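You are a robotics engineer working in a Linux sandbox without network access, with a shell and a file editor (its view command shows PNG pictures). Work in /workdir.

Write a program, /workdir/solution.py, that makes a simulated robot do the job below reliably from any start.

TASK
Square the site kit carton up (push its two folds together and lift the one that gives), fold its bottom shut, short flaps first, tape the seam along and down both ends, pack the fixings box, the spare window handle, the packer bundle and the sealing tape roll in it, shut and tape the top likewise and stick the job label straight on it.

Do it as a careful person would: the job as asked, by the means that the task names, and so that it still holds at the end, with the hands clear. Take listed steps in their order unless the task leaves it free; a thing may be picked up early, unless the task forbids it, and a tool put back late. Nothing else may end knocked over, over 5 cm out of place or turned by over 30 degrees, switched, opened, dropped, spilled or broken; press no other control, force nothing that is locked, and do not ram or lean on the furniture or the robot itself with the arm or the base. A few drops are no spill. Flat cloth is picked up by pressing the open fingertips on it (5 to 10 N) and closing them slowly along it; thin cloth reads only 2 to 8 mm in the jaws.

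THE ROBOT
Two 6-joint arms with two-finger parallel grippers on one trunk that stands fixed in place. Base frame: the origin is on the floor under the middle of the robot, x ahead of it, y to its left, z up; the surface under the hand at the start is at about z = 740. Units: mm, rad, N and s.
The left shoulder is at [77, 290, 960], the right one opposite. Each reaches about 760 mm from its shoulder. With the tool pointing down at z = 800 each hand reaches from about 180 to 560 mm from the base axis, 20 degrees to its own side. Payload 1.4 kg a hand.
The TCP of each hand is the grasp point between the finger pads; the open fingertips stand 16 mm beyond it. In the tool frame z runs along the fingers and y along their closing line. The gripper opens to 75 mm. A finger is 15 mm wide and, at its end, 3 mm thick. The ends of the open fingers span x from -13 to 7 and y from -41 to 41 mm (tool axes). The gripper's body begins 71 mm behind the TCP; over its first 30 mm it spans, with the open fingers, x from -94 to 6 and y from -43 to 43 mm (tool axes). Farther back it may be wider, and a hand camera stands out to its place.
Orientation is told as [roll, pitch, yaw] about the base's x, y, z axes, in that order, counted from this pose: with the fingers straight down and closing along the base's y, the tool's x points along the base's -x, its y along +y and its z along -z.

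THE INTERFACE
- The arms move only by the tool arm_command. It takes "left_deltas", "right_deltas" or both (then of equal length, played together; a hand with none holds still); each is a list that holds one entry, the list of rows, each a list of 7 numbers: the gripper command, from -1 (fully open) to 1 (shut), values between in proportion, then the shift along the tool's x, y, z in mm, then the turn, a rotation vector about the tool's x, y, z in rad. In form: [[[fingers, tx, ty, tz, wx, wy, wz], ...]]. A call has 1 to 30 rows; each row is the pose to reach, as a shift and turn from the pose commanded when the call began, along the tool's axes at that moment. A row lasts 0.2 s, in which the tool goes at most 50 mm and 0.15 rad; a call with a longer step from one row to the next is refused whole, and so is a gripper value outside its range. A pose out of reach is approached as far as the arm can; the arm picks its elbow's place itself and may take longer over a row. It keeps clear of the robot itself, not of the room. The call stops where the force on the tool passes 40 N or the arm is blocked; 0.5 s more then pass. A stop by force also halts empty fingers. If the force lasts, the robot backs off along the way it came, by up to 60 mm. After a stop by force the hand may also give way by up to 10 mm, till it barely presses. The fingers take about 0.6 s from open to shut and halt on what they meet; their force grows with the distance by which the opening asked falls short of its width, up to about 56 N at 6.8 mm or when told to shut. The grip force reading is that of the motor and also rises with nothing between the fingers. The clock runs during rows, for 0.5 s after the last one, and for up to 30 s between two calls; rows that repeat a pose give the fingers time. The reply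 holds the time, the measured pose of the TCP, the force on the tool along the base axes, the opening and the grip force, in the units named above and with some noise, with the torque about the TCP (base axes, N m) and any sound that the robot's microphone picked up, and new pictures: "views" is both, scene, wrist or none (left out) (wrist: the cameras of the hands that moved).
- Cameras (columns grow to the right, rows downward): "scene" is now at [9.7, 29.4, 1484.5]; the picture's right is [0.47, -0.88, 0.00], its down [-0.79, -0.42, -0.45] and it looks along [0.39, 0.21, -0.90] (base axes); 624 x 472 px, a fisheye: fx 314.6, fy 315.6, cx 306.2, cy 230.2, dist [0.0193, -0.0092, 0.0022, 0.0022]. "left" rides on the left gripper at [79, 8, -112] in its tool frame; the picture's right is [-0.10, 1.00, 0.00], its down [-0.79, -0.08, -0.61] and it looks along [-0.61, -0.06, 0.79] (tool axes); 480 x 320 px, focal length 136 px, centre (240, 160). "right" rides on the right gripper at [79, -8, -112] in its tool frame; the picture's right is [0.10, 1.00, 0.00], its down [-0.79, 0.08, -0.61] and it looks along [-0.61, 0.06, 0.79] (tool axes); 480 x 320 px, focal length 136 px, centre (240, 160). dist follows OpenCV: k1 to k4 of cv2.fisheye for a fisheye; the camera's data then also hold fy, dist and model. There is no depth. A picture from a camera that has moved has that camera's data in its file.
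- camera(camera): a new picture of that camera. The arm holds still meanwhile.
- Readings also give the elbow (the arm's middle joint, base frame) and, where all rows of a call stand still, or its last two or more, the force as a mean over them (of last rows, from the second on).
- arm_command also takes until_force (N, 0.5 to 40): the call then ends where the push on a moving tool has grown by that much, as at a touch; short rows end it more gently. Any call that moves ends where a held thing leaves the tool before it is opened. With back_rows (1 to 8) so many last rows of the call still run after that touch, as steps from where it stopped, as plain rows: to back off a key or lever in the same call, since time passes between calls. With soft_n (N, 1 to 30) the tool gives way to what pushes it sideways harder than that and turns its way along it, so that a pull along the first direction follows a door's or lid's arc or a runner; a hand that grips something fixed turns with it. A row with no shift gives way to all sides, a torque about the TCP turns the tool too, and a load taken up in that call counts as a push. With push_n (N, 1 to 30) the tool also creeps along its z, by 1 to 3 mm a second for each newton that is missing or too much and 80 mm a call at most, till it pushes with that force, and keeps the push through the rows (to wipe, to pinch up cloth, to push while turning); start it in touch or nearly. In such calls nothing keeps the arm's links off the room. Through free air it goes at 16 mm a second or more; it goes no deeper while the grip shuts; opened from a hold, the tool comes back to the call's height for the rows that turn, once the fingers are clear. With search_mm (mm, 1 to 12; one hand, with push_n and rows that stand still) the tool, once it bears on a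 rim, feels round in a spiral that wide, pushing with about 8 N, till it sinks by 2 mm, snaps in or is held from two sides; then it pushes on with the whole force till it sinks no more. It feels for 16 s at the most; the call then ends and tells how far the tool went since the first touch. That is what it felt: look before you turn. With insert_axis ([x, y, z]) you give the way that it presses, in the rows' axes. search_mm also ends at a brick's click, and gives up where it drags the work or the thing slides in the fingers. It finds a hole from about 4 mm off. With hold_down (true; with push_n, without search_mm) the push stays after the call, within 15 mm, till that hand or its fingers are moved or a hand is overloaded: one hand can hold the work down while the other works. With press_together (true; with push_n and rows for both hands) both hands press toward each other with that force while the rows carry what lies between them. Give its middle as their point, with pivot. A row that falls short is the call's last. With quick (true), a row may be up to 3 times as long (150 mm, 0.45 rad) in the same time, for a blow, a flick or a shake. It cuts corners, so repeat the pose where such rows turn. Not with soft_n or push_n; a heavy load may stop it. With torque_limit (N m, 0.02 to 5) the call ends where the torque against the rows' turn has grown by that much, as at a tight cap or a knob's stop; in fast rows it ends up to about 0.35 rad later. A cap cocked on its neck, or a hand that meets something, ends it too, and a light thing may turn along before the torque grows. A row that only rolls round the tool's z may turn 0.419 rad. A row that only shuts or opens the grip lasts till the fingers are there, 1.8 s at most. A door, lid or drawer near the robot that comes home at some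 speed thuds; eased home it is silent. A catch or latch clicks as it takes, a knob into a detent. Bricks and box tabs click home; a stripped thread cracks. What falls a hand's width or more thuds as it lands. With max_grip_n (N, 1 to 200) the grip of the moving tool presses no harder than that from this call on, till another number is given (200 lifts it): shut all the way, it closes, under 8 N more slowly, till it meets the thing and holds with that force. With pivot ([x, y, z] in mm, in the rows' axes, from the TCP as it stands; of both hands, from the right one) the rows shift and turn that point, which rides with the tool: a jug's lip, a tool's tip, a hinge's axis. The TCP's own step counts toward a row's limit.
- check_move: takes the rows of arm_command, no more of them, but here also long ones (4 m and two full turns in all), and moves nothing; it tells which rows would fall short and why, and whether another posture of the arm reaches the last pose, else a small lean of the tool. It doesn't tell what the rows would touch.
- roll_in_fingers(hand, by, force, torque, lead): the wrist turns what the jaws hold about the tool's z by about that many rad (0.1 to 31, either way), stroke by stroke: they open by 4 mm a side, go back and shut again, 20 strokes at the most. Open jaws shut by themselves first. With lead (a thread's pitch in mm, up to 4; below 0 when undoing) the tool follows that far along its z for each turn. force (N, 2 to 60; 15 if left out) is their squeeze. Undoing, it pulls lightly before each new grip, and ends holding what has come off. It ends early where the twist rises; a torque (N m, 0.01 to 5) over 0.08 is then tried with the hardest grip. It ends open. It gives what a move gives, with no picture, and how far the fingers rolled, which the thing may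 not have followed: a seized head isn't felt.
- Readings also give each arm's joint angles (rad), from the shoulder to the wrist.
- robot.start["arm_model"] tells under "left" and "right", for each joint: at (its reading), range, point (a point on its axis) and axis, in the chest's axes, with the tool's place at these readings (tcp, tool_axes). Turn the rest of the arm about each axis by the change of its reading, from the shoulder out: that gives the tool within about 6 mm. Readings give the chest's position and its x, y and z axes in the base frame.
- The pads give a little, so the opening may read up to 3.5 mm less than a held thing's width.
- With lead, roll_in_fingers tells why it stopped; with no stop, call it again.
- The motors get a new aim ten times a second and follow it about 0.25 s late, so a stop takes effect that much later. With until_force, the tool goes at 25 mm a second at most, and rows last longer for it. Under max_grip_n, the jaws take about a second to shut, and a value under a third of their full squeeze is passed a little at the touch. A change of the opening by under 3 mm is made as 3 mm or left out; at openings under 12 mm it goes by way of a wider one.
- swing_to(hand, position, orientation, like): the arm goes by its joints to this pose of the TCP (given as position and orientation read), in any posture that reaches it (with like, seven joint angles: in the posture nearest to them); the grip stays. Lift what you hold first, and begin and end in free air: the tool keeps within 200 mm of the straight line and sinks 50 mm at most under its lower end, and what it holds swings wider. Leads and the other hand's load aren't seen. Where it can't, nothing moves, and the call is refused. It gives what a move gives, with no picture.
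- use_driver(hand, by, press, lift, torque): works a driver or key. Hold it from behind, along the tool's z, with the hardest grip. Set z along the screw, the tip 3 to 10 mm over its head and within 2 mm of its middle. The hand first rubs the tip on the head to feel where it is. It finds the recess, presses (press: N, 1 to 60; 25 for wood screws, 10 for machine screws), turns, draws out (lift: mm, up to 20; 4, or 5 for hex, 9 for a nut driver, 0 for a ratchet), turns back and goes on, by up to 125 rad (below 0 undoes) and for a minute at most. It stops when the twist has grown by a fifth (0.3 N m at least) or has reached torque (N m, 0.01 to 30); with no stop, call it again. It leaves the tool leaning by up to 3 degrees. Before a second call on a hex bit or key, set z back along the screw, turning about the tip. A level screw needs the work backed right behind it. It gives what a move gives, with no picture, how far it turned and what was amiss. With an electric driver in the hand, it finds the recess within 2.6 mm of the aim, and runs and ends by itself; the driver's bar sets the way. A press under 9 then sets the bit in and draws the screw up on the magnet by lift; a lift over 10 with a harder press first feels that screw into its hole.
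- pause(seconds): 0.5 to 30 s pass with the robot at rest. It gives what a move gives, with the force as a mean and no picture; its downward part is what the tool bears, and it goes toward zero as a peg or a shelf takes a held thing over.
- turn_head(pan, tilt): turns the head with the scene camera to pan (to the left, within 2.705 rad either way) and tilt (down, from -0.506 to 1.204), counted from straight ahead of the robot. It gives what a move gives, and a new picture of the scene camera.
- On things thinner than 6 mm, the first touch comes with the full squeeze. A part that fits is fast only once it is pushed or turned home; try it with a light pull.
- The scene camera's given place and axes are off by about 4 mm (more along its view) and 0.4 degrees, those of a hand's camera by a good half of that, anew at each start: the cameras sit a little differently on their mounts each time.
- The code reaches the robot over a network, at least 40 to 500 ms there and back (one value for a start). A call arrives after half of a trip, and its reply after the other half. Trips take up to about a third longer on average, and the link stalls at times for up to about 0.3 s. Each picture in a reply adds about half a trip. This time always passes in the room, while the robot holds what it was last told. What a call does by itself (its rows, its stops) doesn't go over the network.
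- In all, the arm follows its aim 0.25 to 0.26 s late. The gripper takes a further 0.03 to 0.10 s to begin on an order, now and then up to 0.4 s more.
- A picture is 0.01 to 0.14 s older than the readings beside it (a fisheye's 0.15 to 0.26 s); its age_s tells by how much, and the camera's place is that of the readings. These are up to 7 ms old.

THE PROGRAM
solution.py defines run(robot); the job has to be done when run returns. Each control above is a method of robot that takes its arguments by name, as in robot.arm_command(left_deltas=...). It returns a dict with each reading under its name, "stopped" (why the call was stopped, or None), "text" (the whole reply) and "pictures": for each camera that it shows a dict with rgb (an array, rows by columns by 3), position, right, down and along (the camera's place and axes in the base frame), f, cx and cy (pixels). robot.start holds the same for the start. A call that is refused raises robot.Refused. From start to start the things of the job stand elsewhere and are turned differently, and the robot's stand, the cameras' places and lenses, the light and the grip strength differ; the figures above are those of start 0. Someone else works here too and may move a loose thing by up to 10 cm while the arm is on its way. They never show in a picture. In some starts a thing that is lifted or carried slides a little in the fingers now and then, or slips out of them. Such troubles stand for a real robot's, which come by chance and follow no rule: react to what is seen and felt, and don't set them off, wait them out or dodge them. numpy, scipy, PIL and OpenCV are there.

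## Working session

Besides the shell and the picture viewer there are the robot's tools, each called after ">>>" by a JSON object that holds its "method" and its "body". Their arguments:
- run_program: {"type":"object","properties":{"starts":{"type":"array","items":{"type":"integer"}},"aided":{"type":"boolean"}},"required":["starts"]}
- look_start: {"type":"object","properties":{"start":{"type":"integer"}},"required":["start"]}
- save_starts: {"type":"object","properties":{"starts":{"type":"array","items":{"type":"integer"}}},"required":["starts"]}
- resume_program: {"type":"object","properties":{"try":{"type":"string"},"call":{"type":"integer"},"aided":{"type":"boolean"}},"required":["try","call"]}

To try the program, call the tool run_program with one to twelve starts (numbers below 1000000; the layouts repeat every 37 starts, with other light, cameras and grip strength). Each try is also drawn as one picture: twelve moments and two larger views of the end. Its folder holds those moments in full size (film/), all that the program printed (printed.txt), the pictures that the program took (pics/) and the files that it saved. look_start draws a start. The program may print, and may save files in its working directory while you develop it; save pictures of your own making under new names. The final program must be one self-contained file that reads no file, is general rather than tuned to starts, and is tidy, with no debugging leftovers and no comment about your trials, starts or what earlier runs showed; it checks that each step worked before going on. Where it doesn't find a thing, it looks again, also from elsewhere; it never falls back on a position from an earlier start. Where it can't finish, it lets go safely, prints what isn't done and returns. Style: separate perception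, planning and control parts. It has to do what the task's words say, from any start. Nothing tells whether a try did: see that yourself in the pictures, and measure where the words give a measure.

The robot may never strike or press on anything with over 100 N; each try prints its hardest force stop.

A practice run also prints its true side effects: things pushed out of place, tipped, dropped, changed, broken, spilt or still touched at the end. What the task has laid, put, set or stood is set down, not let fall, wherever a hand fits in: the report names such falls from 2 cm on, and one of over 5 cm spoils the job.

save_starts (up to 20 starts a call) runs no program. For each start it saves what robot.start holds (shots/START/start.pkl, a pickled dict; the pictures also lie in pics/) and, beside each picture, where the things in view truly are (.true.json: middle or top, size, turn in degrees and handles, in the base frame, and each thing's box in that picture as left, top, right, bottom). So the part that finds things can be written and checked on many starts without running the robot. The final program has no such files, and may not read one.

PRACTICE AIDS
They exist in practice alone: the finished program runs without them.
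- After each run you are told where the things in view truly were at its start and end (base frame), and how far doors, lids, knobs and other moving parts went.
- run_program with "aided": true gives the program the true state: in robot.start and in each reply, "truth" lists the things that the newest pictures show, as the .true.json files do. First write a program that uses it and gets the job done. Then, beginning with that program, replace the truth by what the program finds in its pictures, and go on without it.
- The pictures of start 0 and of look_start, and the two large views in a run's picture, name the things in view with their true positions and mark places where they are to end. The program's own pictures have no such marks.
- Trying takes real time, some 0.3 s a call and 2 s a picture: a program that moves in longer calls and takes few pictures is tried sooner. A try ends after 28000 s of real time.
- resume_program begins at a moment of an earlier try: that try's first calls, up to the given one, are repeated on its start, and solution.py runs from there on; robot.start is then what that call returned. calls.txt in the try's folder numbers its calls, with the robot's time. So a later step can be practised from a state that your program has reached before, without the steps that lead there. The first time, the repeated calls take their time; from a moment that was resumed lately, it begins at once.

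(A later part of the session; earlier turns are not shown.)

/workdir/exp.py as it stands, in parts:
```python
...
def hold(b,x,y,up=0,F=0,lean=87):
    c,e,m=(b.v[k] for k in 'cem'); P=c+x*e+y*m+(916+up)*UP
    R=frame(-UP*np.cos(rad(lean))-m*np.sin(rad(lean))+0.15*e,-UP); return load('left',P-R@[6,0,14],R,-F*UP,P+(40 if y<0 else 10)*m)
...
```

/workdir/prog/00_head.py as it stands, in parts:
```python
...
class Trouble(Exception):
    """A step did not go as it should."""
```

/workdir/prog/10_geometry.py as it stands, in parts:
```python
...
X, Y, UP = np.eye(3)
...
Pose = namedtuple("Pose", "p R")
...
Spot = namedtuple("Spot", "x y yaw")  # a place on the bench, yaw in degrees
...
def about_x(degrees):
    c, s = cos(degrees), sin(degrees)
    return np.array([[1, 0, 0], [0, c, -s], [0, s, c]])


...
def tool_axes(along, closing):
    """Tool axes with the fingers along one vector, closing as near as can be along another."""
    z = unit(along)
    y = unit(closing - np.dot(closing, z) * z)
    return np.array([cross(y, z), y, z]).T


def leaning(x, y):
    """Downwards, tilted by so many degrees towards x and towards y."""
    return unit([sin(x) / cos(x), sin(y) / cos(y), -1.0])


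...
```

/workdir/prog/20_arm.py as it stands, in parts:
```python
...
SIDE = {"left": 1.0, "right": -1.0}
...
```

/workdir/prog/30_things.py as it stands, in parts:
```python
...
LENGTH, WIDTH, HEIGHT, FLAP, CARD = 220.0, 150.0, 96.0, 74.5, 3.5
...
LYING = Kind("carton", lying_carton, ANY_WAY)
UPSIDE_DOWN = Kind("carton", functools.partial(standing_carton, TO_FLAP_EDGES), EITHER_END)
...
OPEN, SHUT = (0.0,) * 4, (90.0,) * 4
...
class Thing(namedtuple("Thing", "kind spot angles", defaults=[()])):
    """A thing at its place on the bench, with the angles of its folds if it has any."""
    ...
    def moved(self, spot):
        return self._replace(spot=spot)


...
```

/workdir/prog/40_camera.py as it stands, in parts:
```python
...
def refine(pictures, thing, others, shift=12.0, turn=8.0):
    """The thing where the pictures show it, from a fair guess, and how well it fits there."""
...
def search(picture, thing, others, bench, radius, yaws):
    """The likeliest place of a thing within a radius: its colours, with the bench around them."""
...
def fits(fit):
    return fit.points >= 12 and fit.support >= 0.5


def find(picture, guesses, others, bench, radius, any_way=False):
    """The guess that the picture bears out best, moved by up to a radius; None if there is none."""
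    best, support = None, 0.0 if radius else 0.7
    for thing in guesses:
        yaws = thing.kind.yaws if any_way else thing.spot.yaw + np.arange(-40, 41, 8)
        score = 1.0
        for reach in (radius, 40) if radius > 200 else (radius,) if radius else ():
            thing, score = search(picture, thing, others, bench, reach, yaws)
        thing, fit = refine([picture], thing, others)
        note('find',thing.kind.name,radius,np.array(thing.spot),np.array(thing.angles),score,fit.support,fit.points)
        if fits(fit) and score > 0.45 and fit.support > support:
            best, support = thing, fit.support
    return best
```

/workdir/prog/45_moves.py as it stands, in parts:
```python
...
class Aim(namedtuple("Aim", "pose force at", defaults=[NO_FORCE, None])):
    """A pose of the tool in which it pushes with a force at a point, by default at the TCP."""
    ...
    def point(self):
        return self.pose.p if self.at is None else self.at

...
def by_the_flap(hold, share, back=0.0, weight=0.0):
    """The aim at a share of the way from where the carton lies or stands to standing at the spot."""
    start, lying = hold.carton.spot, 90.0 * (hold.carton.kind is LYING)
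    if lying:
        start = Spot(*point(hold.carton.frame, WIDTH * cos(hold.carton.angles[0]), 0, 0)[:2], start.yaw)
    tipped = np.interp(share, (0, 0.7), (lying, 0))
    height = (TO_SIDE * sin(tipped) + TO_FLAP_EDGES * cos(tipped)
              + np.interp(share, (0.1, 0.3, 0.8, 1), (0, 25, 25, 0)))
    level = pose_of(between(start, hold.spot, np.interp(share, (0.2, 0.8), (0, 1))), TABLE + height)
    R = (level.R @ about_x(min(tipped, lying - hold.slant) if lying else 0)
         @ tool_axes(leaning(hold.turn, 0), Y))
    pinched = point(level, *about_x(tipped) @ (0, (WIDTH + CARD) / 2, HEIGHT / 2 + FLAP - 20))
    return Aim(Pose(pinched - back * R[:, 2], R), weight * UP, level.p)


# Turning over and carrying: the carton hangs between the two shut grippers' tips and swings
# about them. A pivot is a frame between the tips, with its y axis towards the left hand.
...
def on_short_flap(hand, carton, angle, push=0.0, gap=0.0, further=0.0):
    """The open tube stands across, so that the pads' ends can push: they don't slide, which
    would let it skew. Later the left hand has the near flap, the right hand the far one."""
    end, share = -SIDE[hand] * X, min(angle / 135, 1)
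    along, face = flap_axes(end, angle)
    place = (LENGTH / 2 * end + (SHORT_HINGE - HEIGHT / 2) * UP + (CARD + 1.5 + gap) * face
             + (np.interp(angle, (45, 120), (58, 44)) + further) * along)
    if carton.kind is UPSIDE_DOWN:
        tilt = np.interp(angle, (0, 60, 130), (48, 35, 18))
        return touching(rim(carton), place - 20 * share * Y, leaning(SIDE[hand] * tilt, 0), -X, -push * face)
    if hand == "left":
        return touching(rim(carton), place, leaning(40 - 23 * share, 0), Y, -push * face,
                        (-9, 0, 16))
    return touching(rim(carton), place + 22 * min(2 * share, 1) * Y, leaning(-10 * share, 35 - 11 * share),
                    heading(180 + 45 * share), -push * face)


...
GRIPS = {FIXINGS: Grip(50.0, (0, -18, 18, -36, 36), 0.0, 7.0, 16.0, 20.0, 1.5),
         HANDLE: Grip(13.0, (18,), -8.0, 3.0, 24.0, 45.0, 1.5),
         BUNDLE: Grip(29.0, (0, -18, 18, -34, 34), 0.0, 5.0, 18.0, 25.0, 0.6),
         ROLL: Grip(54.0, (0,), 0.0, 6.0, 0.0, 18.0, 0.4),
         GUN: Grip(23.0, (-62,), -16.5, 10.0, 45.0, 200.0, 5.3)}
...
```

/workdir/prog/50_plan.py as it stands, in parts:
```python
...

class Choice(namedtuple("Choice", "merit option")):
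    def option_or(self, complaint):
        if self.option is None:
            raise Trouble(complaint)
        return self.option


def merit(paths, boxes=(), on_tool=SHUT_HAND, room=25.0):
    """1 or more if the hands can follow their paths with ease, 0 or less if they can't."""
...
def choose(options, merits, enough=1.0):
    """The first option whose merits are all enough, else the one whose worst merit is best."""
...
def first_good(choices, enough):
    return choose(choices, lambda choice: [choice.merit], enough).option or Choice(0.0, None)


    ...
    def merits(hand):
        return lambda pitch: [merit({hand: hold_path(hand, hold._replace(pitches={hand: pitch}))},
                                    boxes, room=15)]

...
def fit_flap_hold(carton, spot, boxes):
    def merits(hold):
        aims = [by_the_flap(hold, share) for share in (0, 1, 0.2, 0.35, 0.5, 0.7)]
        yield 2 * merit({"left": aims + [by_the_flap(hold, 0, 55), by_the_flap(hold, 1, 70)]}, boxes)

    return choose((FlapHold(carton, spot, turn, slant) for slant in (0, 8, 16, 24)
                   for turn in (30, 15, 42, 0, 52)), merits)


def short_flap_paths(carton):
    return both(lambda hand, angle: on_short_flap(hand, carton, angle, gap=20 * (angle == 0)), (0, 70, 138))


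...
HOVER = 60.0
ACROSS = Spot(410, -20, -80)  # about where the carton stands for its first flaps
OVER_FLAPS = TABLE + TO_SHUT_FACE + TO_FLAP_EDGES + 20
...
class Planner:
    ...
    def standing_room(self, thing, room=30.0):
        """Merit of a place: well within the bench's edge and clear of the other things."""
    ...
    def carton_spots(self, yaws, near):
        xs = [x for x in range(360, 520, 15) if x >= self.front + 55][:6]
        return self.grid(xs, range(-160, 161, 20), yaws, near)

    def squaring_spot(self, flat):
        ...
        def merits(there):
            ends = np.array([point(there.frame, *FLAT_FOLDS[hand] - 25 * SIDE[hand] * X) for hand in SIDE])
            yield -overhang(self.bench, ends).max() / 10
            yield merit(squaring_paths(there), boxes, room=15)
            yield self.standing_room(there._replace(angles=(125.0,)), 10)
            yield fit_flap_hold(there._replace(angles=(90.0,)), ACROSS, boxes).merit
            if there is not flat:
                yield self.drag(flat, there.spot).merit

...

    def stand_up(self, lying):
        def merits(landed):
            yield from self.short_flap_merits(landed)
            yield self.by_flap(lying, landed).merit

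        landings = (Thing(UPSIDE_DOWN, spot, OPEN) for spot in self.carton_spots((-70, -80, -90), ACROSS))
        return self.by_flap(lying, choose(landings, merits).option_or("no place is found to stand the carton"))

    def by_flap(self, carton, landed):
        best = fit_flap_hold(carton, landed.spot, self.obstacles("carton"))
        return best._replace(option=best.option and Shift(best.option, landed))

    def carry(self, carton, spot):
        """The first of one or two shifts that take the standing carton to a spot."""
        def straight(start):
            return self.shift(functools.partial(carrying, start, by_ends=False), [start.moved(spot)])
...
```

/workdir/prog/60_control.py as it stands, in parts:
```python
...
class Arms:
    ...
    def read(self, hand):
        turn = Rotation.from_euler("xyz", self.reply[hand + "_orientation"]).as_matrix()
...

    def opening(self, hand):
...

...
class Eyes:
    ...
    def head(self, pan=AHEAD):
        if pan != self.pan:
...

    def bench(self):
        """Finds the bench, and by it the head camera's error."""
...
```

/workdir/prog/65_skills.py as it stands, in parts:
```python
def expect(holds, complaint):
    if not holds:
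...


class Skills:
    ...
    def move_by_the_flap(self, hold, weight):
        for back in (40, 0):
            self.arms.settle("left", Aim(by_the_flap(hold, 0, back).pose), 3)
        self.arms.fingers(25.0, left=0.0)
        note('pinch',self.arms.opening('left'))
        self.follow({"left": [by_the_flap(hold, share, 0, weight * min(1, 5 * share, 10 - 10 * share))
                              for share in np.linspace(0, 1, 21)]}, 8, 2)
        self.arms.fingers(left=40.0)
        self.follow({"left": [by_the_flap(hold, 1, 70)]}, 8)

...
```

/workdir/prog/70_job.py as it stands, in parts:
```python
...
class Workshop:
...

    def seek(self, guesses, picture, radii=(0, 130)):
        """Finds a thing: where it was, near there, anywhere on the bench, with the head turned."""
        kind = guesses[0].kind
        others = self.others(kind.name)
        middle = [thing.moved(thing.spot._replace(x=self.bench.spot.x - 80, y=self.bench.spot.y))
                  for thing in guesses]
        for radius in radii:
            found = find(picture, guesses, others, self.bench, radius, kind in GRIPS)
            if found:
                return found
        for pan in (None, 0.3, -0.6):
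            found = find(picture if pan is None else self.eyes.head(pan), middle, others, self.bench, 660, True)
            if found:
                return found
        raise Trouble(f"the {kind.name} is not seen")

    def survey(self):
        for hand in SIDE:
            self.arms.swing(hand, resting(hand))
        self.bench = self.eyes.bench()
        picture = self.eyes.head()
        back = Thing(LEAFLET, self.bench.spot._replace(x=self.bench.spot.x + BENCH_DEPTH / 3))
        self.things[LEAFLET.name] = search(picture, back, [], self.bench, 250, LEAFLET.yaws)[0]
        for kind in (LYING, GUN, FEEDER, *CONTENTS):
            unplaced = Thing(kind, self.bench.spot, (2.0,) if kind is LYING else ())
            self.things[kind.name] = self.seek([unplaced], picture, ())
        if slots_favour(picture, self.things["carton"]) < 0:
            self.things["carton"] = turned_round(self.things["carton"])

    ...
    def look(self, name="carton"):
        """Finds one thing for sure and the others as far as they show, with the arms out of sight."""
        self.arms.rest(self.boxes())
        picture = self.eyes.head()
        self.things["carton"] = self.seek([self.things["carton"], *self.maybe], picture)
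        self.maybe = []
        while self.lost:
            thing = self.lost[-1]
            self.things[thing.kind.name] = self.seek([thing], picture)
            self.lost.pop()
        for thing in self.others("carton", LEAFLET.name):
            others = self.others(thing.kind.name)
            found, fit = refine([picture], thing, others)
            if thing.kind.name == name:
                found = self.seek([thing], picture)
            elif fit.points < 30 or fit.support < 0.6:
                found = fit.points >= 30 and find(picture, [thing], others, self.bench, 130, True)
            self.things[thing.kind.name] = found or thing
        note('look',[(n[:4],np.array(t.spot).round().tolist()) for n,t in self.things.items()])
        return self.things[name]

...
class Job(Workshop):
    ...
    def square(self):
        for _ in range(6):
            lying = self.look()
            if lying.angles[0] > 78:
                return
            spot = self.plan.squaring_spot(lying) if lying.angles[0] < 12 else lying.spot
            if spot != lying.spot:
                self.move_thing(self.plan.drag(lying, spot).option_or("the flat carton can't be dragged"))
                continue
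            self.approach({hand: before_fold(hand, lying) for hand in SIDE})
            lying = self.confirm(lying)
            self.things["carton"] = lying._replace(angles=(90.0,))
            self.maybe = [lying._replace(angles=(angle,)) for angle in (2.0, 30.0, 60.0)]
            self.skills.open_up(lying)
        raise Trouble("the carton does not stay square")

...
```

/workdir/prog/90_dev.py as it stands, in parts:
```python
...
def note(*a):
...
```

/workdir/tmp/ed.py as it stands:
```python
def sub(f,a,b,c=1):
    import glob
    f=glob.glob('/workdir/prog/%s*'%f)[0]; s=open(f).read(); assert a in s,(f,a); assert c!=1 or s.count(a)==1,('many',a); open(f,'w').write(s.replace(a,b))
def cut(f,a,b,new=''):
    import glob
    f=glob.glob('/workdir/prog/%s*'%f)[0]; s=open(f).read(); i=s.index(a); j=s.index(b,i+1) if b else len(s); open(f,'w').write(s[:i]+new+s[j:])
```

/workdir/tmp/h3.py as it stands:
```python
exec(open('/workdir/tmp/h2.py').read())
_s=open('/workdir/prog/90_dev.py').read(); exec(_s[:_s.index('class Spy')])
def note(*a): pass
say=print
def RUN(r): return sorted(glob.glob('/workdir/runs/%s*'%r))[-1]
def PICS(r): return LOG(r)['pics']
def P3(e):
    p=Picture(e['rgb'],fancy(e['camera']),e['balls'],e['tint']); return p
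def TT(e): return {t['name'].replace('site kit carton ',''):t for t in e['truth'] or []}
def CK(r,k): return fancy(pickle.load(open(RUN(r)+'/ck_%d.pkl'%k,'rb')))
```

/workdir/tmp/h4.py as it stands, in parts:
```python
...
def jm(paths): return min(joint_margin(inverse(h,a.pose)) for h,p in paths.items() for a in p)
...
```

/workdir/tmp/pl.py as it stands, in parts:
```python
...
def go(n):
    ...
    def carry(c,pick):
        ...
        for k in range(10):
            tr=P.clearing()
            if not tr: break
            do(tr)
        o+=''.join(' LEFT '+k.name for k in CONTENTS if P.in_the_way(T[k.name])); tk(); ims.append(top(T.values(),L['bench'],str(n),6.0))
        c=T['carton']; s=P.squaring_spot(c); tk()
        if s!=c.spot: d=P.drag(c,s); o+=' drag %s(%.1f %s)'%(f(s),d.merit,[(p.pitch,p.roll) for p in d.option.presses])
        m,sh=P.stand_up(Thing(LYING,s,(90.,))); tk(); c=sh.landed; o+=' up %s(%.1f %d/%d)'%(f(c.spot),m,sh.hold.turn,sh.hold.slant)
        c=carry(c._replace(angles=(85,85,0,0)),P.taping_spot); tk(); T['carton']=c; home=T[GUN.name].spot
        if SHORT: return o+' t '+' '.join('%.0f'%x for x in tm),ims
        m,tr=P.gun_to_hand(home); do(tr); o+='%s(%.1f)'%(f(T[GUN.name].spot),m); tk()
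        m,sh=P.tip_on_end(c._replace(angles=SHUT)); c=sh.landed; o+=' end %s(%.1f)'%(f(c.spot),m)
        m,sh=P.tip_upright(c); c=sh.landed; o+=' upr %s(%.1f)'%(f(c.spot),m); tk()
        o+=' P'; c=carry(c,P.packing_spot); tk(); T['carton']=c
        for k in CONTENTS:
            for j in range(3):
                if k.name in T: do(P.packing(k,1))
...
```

View /workdir/tmp/m.png

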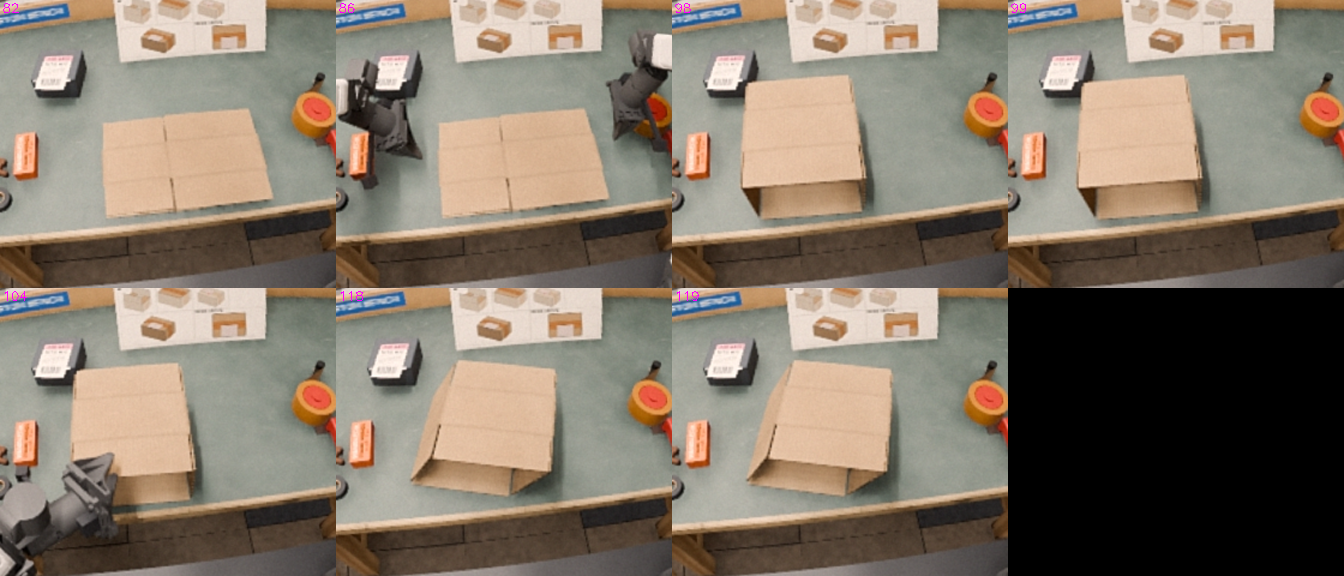

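```bash
cd /workdir && python3 - <<'E'
exec(open('/workdir/tmp/ed.py').read())
sub('45','''    pinched = point(level, *about_x(tipped) @ (0, (WIDTH + CARD) / 2, HEIGHT / 2 + FLAP - 20))
    return Aim(Pose(pinched - back * R[:, 2], R), weight * UP, level.p)''','''    pinched = about_x(tipped) @ (0, (WIDTH + CARD) / 2, HEIGHT / 2 + FLAP - 20 + back)
    return Aim(Pose(point(level, *pinched), R), weight * UP, level.p)''')
sub('45','(48, 35, 18)','(38, 30, 18)')
sub('50','by_the_flap(hold, 1, 70)','by_the_flap(hold, 1, 60)')
sub('65','by_the_flap(hold, 1, 70)','by_the_flap(hold, 1, 60)')
sub('65',"        note('pinch',self.arms.opening('left'))\n","        note('pinch',self.arms.opening('left'))\n        expect(1 < self.arms.opening(\"left\") < 15, \"the flap is not in the jaws\")\n")
sub('65','for back in (40, 0)','for back in (50, 0)')
cut('40','def find(picture',None,'''def find(picture, guesses, others, bench, radius, any_way=False):
    """The guess that the picture bears out best, moved by up to a radius, and its support."""
    best = Choice(0.0, None)
    for thing in guesses:
        yaws = thing.kind.yaws if any_way else thing.spot.yaw + np.arange(-40, 41, 8)
        score = 1.0
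        for reach in (radius, 40) if radius > 200 else (radius,) if radius else ():
            thing, score = search(picture, thing, others, bench, reach, yaws)
        thing, fit = refine([picture], thing, others)
        note('find',thing.kind.name,radius,np.array(thing.spot),np.array(thing.angles),score,fit.support,fit.points)
        if fits(fit) and score > 0.45 and fit.support > best.merit:
            best = Choice(fit.support, thing)
        if best.merit > 0.93:
            break
    return best
''')
sub('50','''class Choice(namedtuple("Choice", "merit option")):
    def option_or(self, complaint):
        if self.option is None:
            raise Trouble(complaint)
        return self.option


''','')
sub('00','''    """A step did not go as it should."""
''','''    """A step did not go as it should."""


class Choice(namedtuple("Choice", "merit option")):
    """The best option that was found, or None, and how good it is."""

    def option_or(self, complaint):
        if self.option is None:
            raise Trouble(complaint)
        return self.option
''')
cut('70','    def seek','    def survey','''    def seek(self, guesses, picture, radii=(0, 130)):
        """Finds a thing: where it was, near there, anywhere on the bench, with the head turned."""
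        def tries():
            for radius in radii:
                yield find(picture, guesses, others, self.bench, radius, kind in GRIPS)
            for pan in (None, 0.3, -0.6):
                yield find(picture if pan is None else self.eyes.head(pan), middle, others, self.bench, 660, True)

        kind, best = guesses[0].kind, Choice(0.0, None)
        others = self.others(kind.name)
        guesses = guesses + [thing._replace(angles=(angle,)) for thing in guesses if thing.kind is LYING
                             for angle in (2.0, 30.0, 60.0, 90.0) if radii]
        middle = [thing.moved(thing.spot._replace(x=self.bench.spot.x - 80, y=self.bench.spot.y))
                  for thing in guesses]
        for found, enough in zip(tries(), (0.85, 0.7, 0.6, 0.5, 0.5)[2 - len(radii):]):
            best = max(best, found, key=lambda choice: choice.merit)
            if best.merit >= enough - 0.1 * (kind in GRIPS):
                break
        return best.option_or(f"the {kind.name} is not seen")

''')
sub('70','found = fit.points >= 30 and find(picture, [thing], others, self.bench, 130, True)','found = fit.points >= 30 and find(picture, [thing], others, self.bench, 130, True).option')
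sub('70','''            self.maybe = [lying._replace(angles=(angle,)) for angle in (2.0, 30.0, 60.0)]
''','')
sub('70','if lying.angles[0] > 78:','if lying.angles[0] > 86:')
E
cat > tmp/t.py <<'E'
exec(open('/workdir/tmp/h4.py').read())
for yaw in (-60,-70,-80,-90):
  for x in (390,420,450):
    print(yaw,x,''.join('  %3d/%3d'%tuple(100*jm({h:short_flap_paths(Thing(UPSIDE_DOWN,Spot(x,y,yaw),OPEN))[h]}) for h in SIDE) for y in range(-120,121,40)))
E
python3 tmp/t.py; SHORT=1 OMP_NUM_THREADS=1 timeout 570 python3 tmp/pl.py 1 3 8 11 13 14 17 18 27 31 36 | sed 's/ [fwps]R\?([0-9]*\/[0-9]*)//g' | cut -c1-200
```

```text
-60 390    71/-59   78/-54   85/-49   86/-44   79/-38   69/-41   59/-46
-60 420    74/-56   79/-52   82/-47   83/-47   81/-50   71/-54   61/-59
-60 450    68/-60   73/-59   77/-60   79/-61   79/-64   72/-68   63/-73
-70 390    74/-37   78/-27   80/-20   76/-14   67/-11   56/-13   45/-22
-70 420    68/-52   72/-47   75/-42   75/-36   66/-30   56/-31   46/-35
-70 450    61/-50   66/-45   69/-40   71/-40   64/-41   55/-44   45/-49
-80 390    66/ -8   70/  0   68/  9   60/ 17   50/ 23   40/ 28   30/ 32
-80 420    59/-19   63/ -9   64/ -1   56/  6   47/ 12   38/ 15   28/ 14
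-80 450    50/-44   56/-36   58/-21   51/-13   43/-10   34/-20   24/-27
-90 390    56/ 12   54/ 22   48/ 31   40/ 40   31/ 48   22/ 54   12/ 56
-90 420    45/  7   47/ 16   41/ 26   34/ 34   26/ 41   16/ 47    7/ 45
-90 450    24/ -1   37/  9   32/ 18   26/ 26   18/ 32    9/ 37   -1/ 24
 1 fr207 F 480, -70,-103 drag 440, -75,-80(3.7 [(10, 1.0), (10, -1.0)]) up 375,   0,-80(1.0 30/24) >F360,-120,-14(2.4) t 1 2 0 3
 3 fr313 F 455, -35,-91 up 420, -20,-90(1.5 52/24) >F420, -20,-24(2.9) t 0 0 0 0
 8 fr265 F 401,-276,-67 FAIL Trouble('no place suits the carton') t 1
11 fr363 F 516,-266,-66 LEFT fixings box drag 500,-200,-90(2.8 [(45, 1.0), (10, -1.0)]) up 420, -20,-90(1.3 52/16) >F450, -20,-24(2.9) t 2 0 1 1
13 fr367 F 474, -98,-60 drag 480, -75,-80(1.7 [(10, 1.0), (10, -1.0)]) up 435, 100,-90(1.4 52/24) >F450, -20,-24(1.9) t 1 0 1 1
14 fr209 F 392,-209,-88 drag 440,-200,-80(3.5 [(22, 1.0), (10, -1.0)]) up 375,   0,-80(1.0 30/24) >F405, -60,-19(2.4) t 1 2 0 1
17 fr368 F 536,-121,-89 DRAGl up 435, 100,-90(1.4 52/16) >F450, -20,-24(1.9) t 1 0 1 2
18 fr259 F 397,-164,-91 drag 460,-200,-90(2.8 [(22, 1.0), (10, -1.0)]) up 405, -20,-90(1.8 52/24) >F420, -20,-24(5.3) t 1 2 0 0
27 fr258 F 430,-275,-90 drag 440,-175,-80(3.0 [(34, 1.0), (10, -1.0)]) up 375,   0,-80(1.0 30/24) >F390, -80,-19(2.4) t 1 3 0 1
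31 fr220 F 391,-267,  6 FAIL Trouble('no place suits the carton') t 1
36 fr315 F 430, -73,-75 drag 440, -75,-70(3.8 [(10, 1.0), (10, -1.0)]) up 420, -20,-90(1.1 52/24) >F405, -80,-30(2.9) t 1 0 0 2
```

```bash
cd /workdir && python3 - <<'E'
exec(open('/workdir/tmp/ed.py').read())
cut('45','    R = (level.R @ about_x(min','# Turning over and carrying','''    slanted = level.R @ about_x(min(tipped, lying - hold.slant) if lying else 0)
    pinched = point(level, *about_x(tipped) @ (0, (WIDTH + CARD) / 2, HEIGHT / 2 + FLAP - 20))
    return Aim(Pose(pinched + back * slanted @ UP, slanted @ tool_axes(leaning(hold.turn, 0), Y)),
               weight * UP, level.p)


''')
sub('50','for slant in (0, 8, 16, 24)','for slant in (0, 8, 16, 24, 30)')
sub('50','there._replace(angles=(90.0,)), ACROSS','there._replace(angles=(90.0,)), ASLANT')
sub('50','ACROSS = Spot(410, -20, -80)  # about where the carton stands for its first flaps','ACROSS, ASLANT = Spot(410, -20, -90), Spot(400, -20, -60)  # for the first flaps, and on the way there')
cut('50','    def stand_up','    def by_flap','''    def stand_up(self, lying):
        """Stands the carton where its first flaps can be folded, or else on the way there."""
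        def landing(near, merits):
            def all_merits(landed):
                yield from merits(landed)
                yield self.by_flap(lying, landed).merit

            spots = self.carton_spots((near.yaw, near.yaw + 10), near)[:120]
            return choose((Thing(UPSIDE_DOWN, spot, OPEN) for spot in spots), all_merits)

        ways = (ACROSS, self.short_flap_merits), (ASLANT, lambda landed: [self.standing_room(landed)])
        best = first_good(itertools.starmap(landing, ways), 0.8)
        return self.by_flap(lying, best.option_or("no place is found to stand the carton"))

''')
sub('50','self.carton_spots((-70, -80, -90), ACROSS)','self.carton_spots((-80, -90, -98), ACROSS)')
s=open('tmp/pl.py').read()
s=s.replace("        c=carry(c._replace(angles=(85,85,0,0))","        c=carry(c,P.folding_spot); o+=' T'\n        c=carry(c._replace(angles=(85,85,0,0))")
open('tmp/pl.py','w').write(s)
E
SHORT=1 OMP_NUM_THREADS=1 timeout 570 python3 tmp/pl.py | sed 's/ [fwps]R\?([0-9]*\/[0-9]*)//g; s/ \[[^]]*\]//' | cut -c1-200
```

```text
 0 fr259 F 486,-178,-76 drag 460,-175,-80(1.8) up 405, -20,-90(1.5 52/16) T >F420, -20,-24(5.3) t 1 0 0 0
 1 fr207 F 480, -70,-103 drag 400, -75,-100(3.8) up 405, -20,-90(1.4 52/24) T >F360,-120,-14(5.3) t 1 0 0 2
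 2 fr258 F 486,-290,-106 drag 420,-200,-100(3.6) up 405, -20,-90(2.0 52/24) T >F420, -20,-24(5.3) t 1 0 0 0
 3 fr313 F 455, -35,-91 up 420, -20,-90(1.2 52/16) T >F420, -20,-24(2.9) t 0 0 0 0
 4 fr257 F 527,-119,-83 drag 440,-125,-80(2.5) up 405, -20,-90(2.4 52/24) T >F420, -20,-24(5.3) t 1 0 0 0
 5 fr222 F 382,-248,-77 up 405, -20,-90(1.4 52/30) T >F390,-100,-24(5.3) t 1 0 0 1
 6 fr308 F 555,-196,-104 drag 460,-200,-100(2.5) up 405, -20,-90(2.1 52/16) T >F420, -20,-24(5.3) t 1 0 0 0
 7 fr314 F 444,-242, 26 drag 440,-200,-80(2.1) up 420, -20,-90(2.2 52/24) T >F420, -20,-24(2.9) t 1 0 0 0
 8 fr265 F 401,-276,-67 drag 380,-200,-70(3.3) up 375, -20,-90(1.7 42/30) T >F375,-160,-30(4.4) t 1 1 0 2
 9 fr263 F 540,-182,-129 drag 400,-175,-90(3.7) up 375, -20,-90(1.1 42/24) T >F420, -40,-24(4.4) t 1 1 0 0
10 fr313 F 488,-148,-85 drag 460,-100,-80(3.4) up 420, -20,-90(1.3 52/16) T >F420, -20,-24(2.9) t 1 0 0 0
11 fr363 F 516,-266,-66 LEFT fixings box drag 500,-200,-90(2.8) up 465, -80,-60(2.5 52/16) >465, -40,-90(0.0) FAIL Trouble('carry') t 1 0 1
12 fr265 F 463,-284,-80 drag 440,-200,-80(3.6) up 405, -20,-90(2.4 52/24) T >F390, -80,-19(5.3) t 1 0 0 1
13 fr367 F 474, -98,-60 drag 480, -75,-80(1.7) up 465, -20,-60(2.2 42/16) >465, -20,-90(0.0) FAIL Trouble('carry') t 1 0 1
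14 fr209 F 392,-209,-88 up 390, -20,-90(1.3 42/30) T >F405, -60,-19(2.1) t 1 0 0 0
15 fr367 F 524,-206,-98 LEFT fixings box drag 500,-200,-90(3.0) up 465, -80,-60(2.5 52/16) >465, -40,-90(0.0) FAIL Trouble('carry') t 1 0 1
16 fr264 F 446,-276,-68 drag 420,-200,-70(1.5) up 405, -20,-90(1.8 52/24) T >F420, -20,-24(5.3) t 1 0 0 0
17 fr368 F 536,-121,-89 DRAGl up 465, -20,-60(1.3 52/8) >465, -20,-90(0.0) FAIL Trouble('carry') t 1 0 1
18 fr259 F 397,-164,-91 up 405, -20,-90(1.0 52/24) T >F420, -20,-24(5.3) t 1 0 0 0
19 fr212 F 478,-128,-83 drag 440,-100,-70(3.7) up 405, -20,-90(1.1 52/16) T >F405, -60,-19(5.3) t 1 0 0 1
20 fr218 F 430,-151,-91 drag 400,-125,-90(3.0) up 390, -20,-90(1.1 42/24) T >F420, -20,-24(2.1) t 1 0 0 0
21 fr215 F 423, -63,-80 up 405, -20,-90(1.7 52/24) T >F420, -20,-24(5.3) t 0 0 0 0
22 fr309 F 444,-271,-71 drag 420,-200,-70(2.0) up 405, -20,-90(1.8 52/24) T >F420, -20,-24(5.3) t 1 0 0 0
23 fr260 F 426,-237,-99 up 405, -20,-90(2.1 52/24) T >F405, -80,-24(5.3) t 1 0 0 1
24 fr267 F 509,-179,-79 drag 460,-175,-80(3.7) up 405, -20,-90(1.5 52/16) T >F420, -20,-24(5.3) t 1 0 0 0
25 fr260 F 430,-225,-90 up 405, -20,-90(2.1 52/24) T >F405, -80,-24(5.3) t 1 0 0 1
26 fr212 F 351,-251,-87 drag 380,-200,-90(3.7) up 405, -20,-90(1.3 52/30) T >F390, -80,-19(5.3) t 1 0 0 1
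27 fr258 F 430,-275,-90 up 405, -20,-90(2.1 52/24) T >F390, -80,-19(5.3) t 1 0 0 1
28 fr261 F 464,-211,-128 drag 380,-200,-90(2.7) up 405, -20,-90(1.3 52/30) T >F405,-100,-24(5.3) t 1 0 0 1
29 fr268 F 410,-272,-107 drag 400,-200,-90(3.7) up 405, -20,-90(1.1 52/24) T >F420,  80,-19(5.3) t 1 0 0 1
30 fr311 F 546, -92,-116 drag 460,-100,-100(3.8) up 405, -20,-90(2.1 52/16) T >F420, -20,-24(5.3) t 1 0 0 0
31 fr220 F 391,-267,  6 drag 380, -75,-70(1.8) up 375, -20,-90(1.7 42/30) T >F390,-100,-24(4.4) t 1 1 0 1
32 fr315 F 483,-272,-90 drag 460,-200,-90(3.6) up 420, -20,-90(1.8 52/16) T >F420, -20,-24(2.9) t 1 0 0 0
33 fr365 F 557,-251,-122 drag 500,-200,-90(2.1) up 465, -20,-60(1.5 42/16) >465, -20,-90(0.0) FAIL Trouble('carry') t 1 0 1
34 fr317 F 517,-207,-98 drag 440,-200,-90(3.3) up 420, -20,-90(2.2 52/24) T >F420, -40,-24(2.9) t 0 0 0 0
35 fr210 F 472,-230,-84 drag 420,-175,-80(3.6) up 405, -20,-90(1.6 52/24) T >F405, -60,-19(5.3) t 1 0 0 0
36 fr315 F 430, -73,-75 up 420, -20,-90(2.1 52/24) T >F405, -80,-30(2.9) t 1 0 0 2
```

```bash
cd /workdir; wc -l prog/*; cat build.sh; cat tmp/pl.py
```

```text
    34 prog/00_head.py
   154 prog/10_geometry.py
   149 prog/20_arm.py
   138 prog/30_things.py
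   357 prog/40_camera.py
   280 prog/45_moves.py
   506 prog/50_plan.py
   215 prog/60_control.py
   230 prog/65_skills.py
   368 prog/70_job.py
    59 prog/90_dev.py
    12 prog/95_exp.py
  2502 total
#!/bin/sh
# build.sh final | build.sh dev [STOP [RUN CK]]
if [ "$1" = final ]; then cat prog/[0-8]*.py > solution.py; exit; fi
python3 - "$@" <<'P' > tmp/res.py
import sys,glob,pickle
print('STOP=%s'%(sys.argv[2] if len(sys.argv)>2 else None))
if len(sys.argv)>4:
    r=sorted(glob.glob('runs/%s*'%sys.argv[3]))[-1]; b=open(r+'/ck_%s.pkl'%sys.argv[4],'rb').read()
    print('RESUME=%r'%b); print(r,'call',pickle.loads(b)['n'],file=sys.stderr)
else: print('RESUME=None')
P
cat prog/[0-9]*.py tmp/res.py > solution.py; python3 -m py_compile solution.py
exec(open('/workdir/tmp/h4.py').read())
def f(s): return '%3.0f,%4.0f,%3.0f'%tuple(s)
import os; SHORT=os.environ.get('SHORT')
def go(n):
    L=LAY[n]; T=dict(L['things']); P=Planner(L['bench'],T); o='%2d fr%3.0f F %s'%(n,P.front,f(T['carton'].spot)); t0=time.process_time(); tm=[]; ims=[]
    def tk():
        nonlocal t0; t=time.process_time(); tm.append(t-t0); t0=t
    def carry(c,pick):
        nonlocal o
        for k in range(3):
            s=pick(c)
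            if s==c.spot: return c
            m,sh=P.carry(c,s); o+=' >%s%s(%.1f)'%('F' if sh and isinstance(sh.hold,FlapHold) else '',f(sh.landed.spot) if sh else f(s),m)
            if not sh: raise Trouble('carry')
            c=sh.landed
        raise Trouble('loop')
    try:
        def do(tr):
            nonlocal o
            if isinstance(tr,Drag): o+=' DRAG'+tr.presses[0].hand[0]; T[tr.thing.kind.name]=tr.thing.moved(tr.spot); return
            k=tr.thing.kind; o+=' %s%s'%(k.name[0],'R' if tr.hand=='right' and k is not GUN else '')+'(%.0f/%.0f)'%(math.degrees(math.acos(-tr.grasp.R[2,2])),abs(math.degrees(math.asin(tr.grasp.R[2,1]))))
            if tr.target.p[2]>TABLE+1: del T[k.name]
            else: T[k.name]=Thing(k,Spot(*tr.target.p[:2],bearing(tr.target.R[:,0])))
        for k in range(10):
            tr=P.clearing()
            if not tr: break
            do(tr)
        o+=''.join(' LEFT '+k.name for k in CONTENTS if P.in_the_way(T[k.name])); tk(); ims.append(top(T.values(),L['bench'],str(n),6.0))
        c=T['carton']; s=P.squaring_spot(c); tk()
        if s!=c.spot: d=P.drag(c,s); o+=' drag %s(%.1f %s)'%(f(s),d.merit,[(p.pitch,p.roll) for p in d.option.presses])
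        m,sh=P.stand_up(Thing(LYING,s,(90.,))); tk(); c=sh.landed; o+=' up %s(%.1f %d/%d)'%(f(c.spot),m,sh.hold.turn,sh.hold.slant)
        c=carry(c,P.folding_spot); o+=' T'
        c=carry(c._replace(angles=(85,85,0,0)),P.taping_spot); tk(); T['carton']=c; home=T[GUN.name].spot
        if SHORT: return o+' t '+' '.join('%.0f'%x for x in tm),ims
        m,tr=P.gun_to_hand(home); do(tr); o+='%s(%.1f)'%(f(T[GUN.name].spot),m); tk()
        m,sh=P.tip_on_end(c._replace(angles=SHUT)); c=sh.landed; o+=' end %s(%.1f)'%(f(c.spot),m)
        m,sh=P.tip_upright(c); c=sh.landed; o+=' upr %s(%.1f)'%(f(c.spot),m); tk()
        o+=' P'; c=carry(c,P.packing_spot); tk(); T['carton']=c
        for k in CONTENTS:
            for j in range(3):
                if k.name in T: do(P.packing(k,1))
        tk(); o+=' T'; c=carry(c,P.taping_spot); tk()
        T['carton']=c; m,tr=P.gun_home(home); do(tr); o+=' L'; c=carry(c._replace(angles=SHUT),P.labelling_spot); m,p=P.labelling(c); o+=' %s %d(%.1f)'%(p.hand[0],p.turn,m); tk()
    except Exception as e: o+=' FAIL %r'%e
    return o+' t '+' '.join('%.0f'%x for x in tm),ims
if __name__=='__main__':
    from multiprocessing import Pool
    with Pool(2) as p:
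        I=[]
        for o,i in p.imap(go,[int(a) for a in sys.argv[1:]] or range(37)): print(o,flush=True); I+=i
        save(I,5)
```

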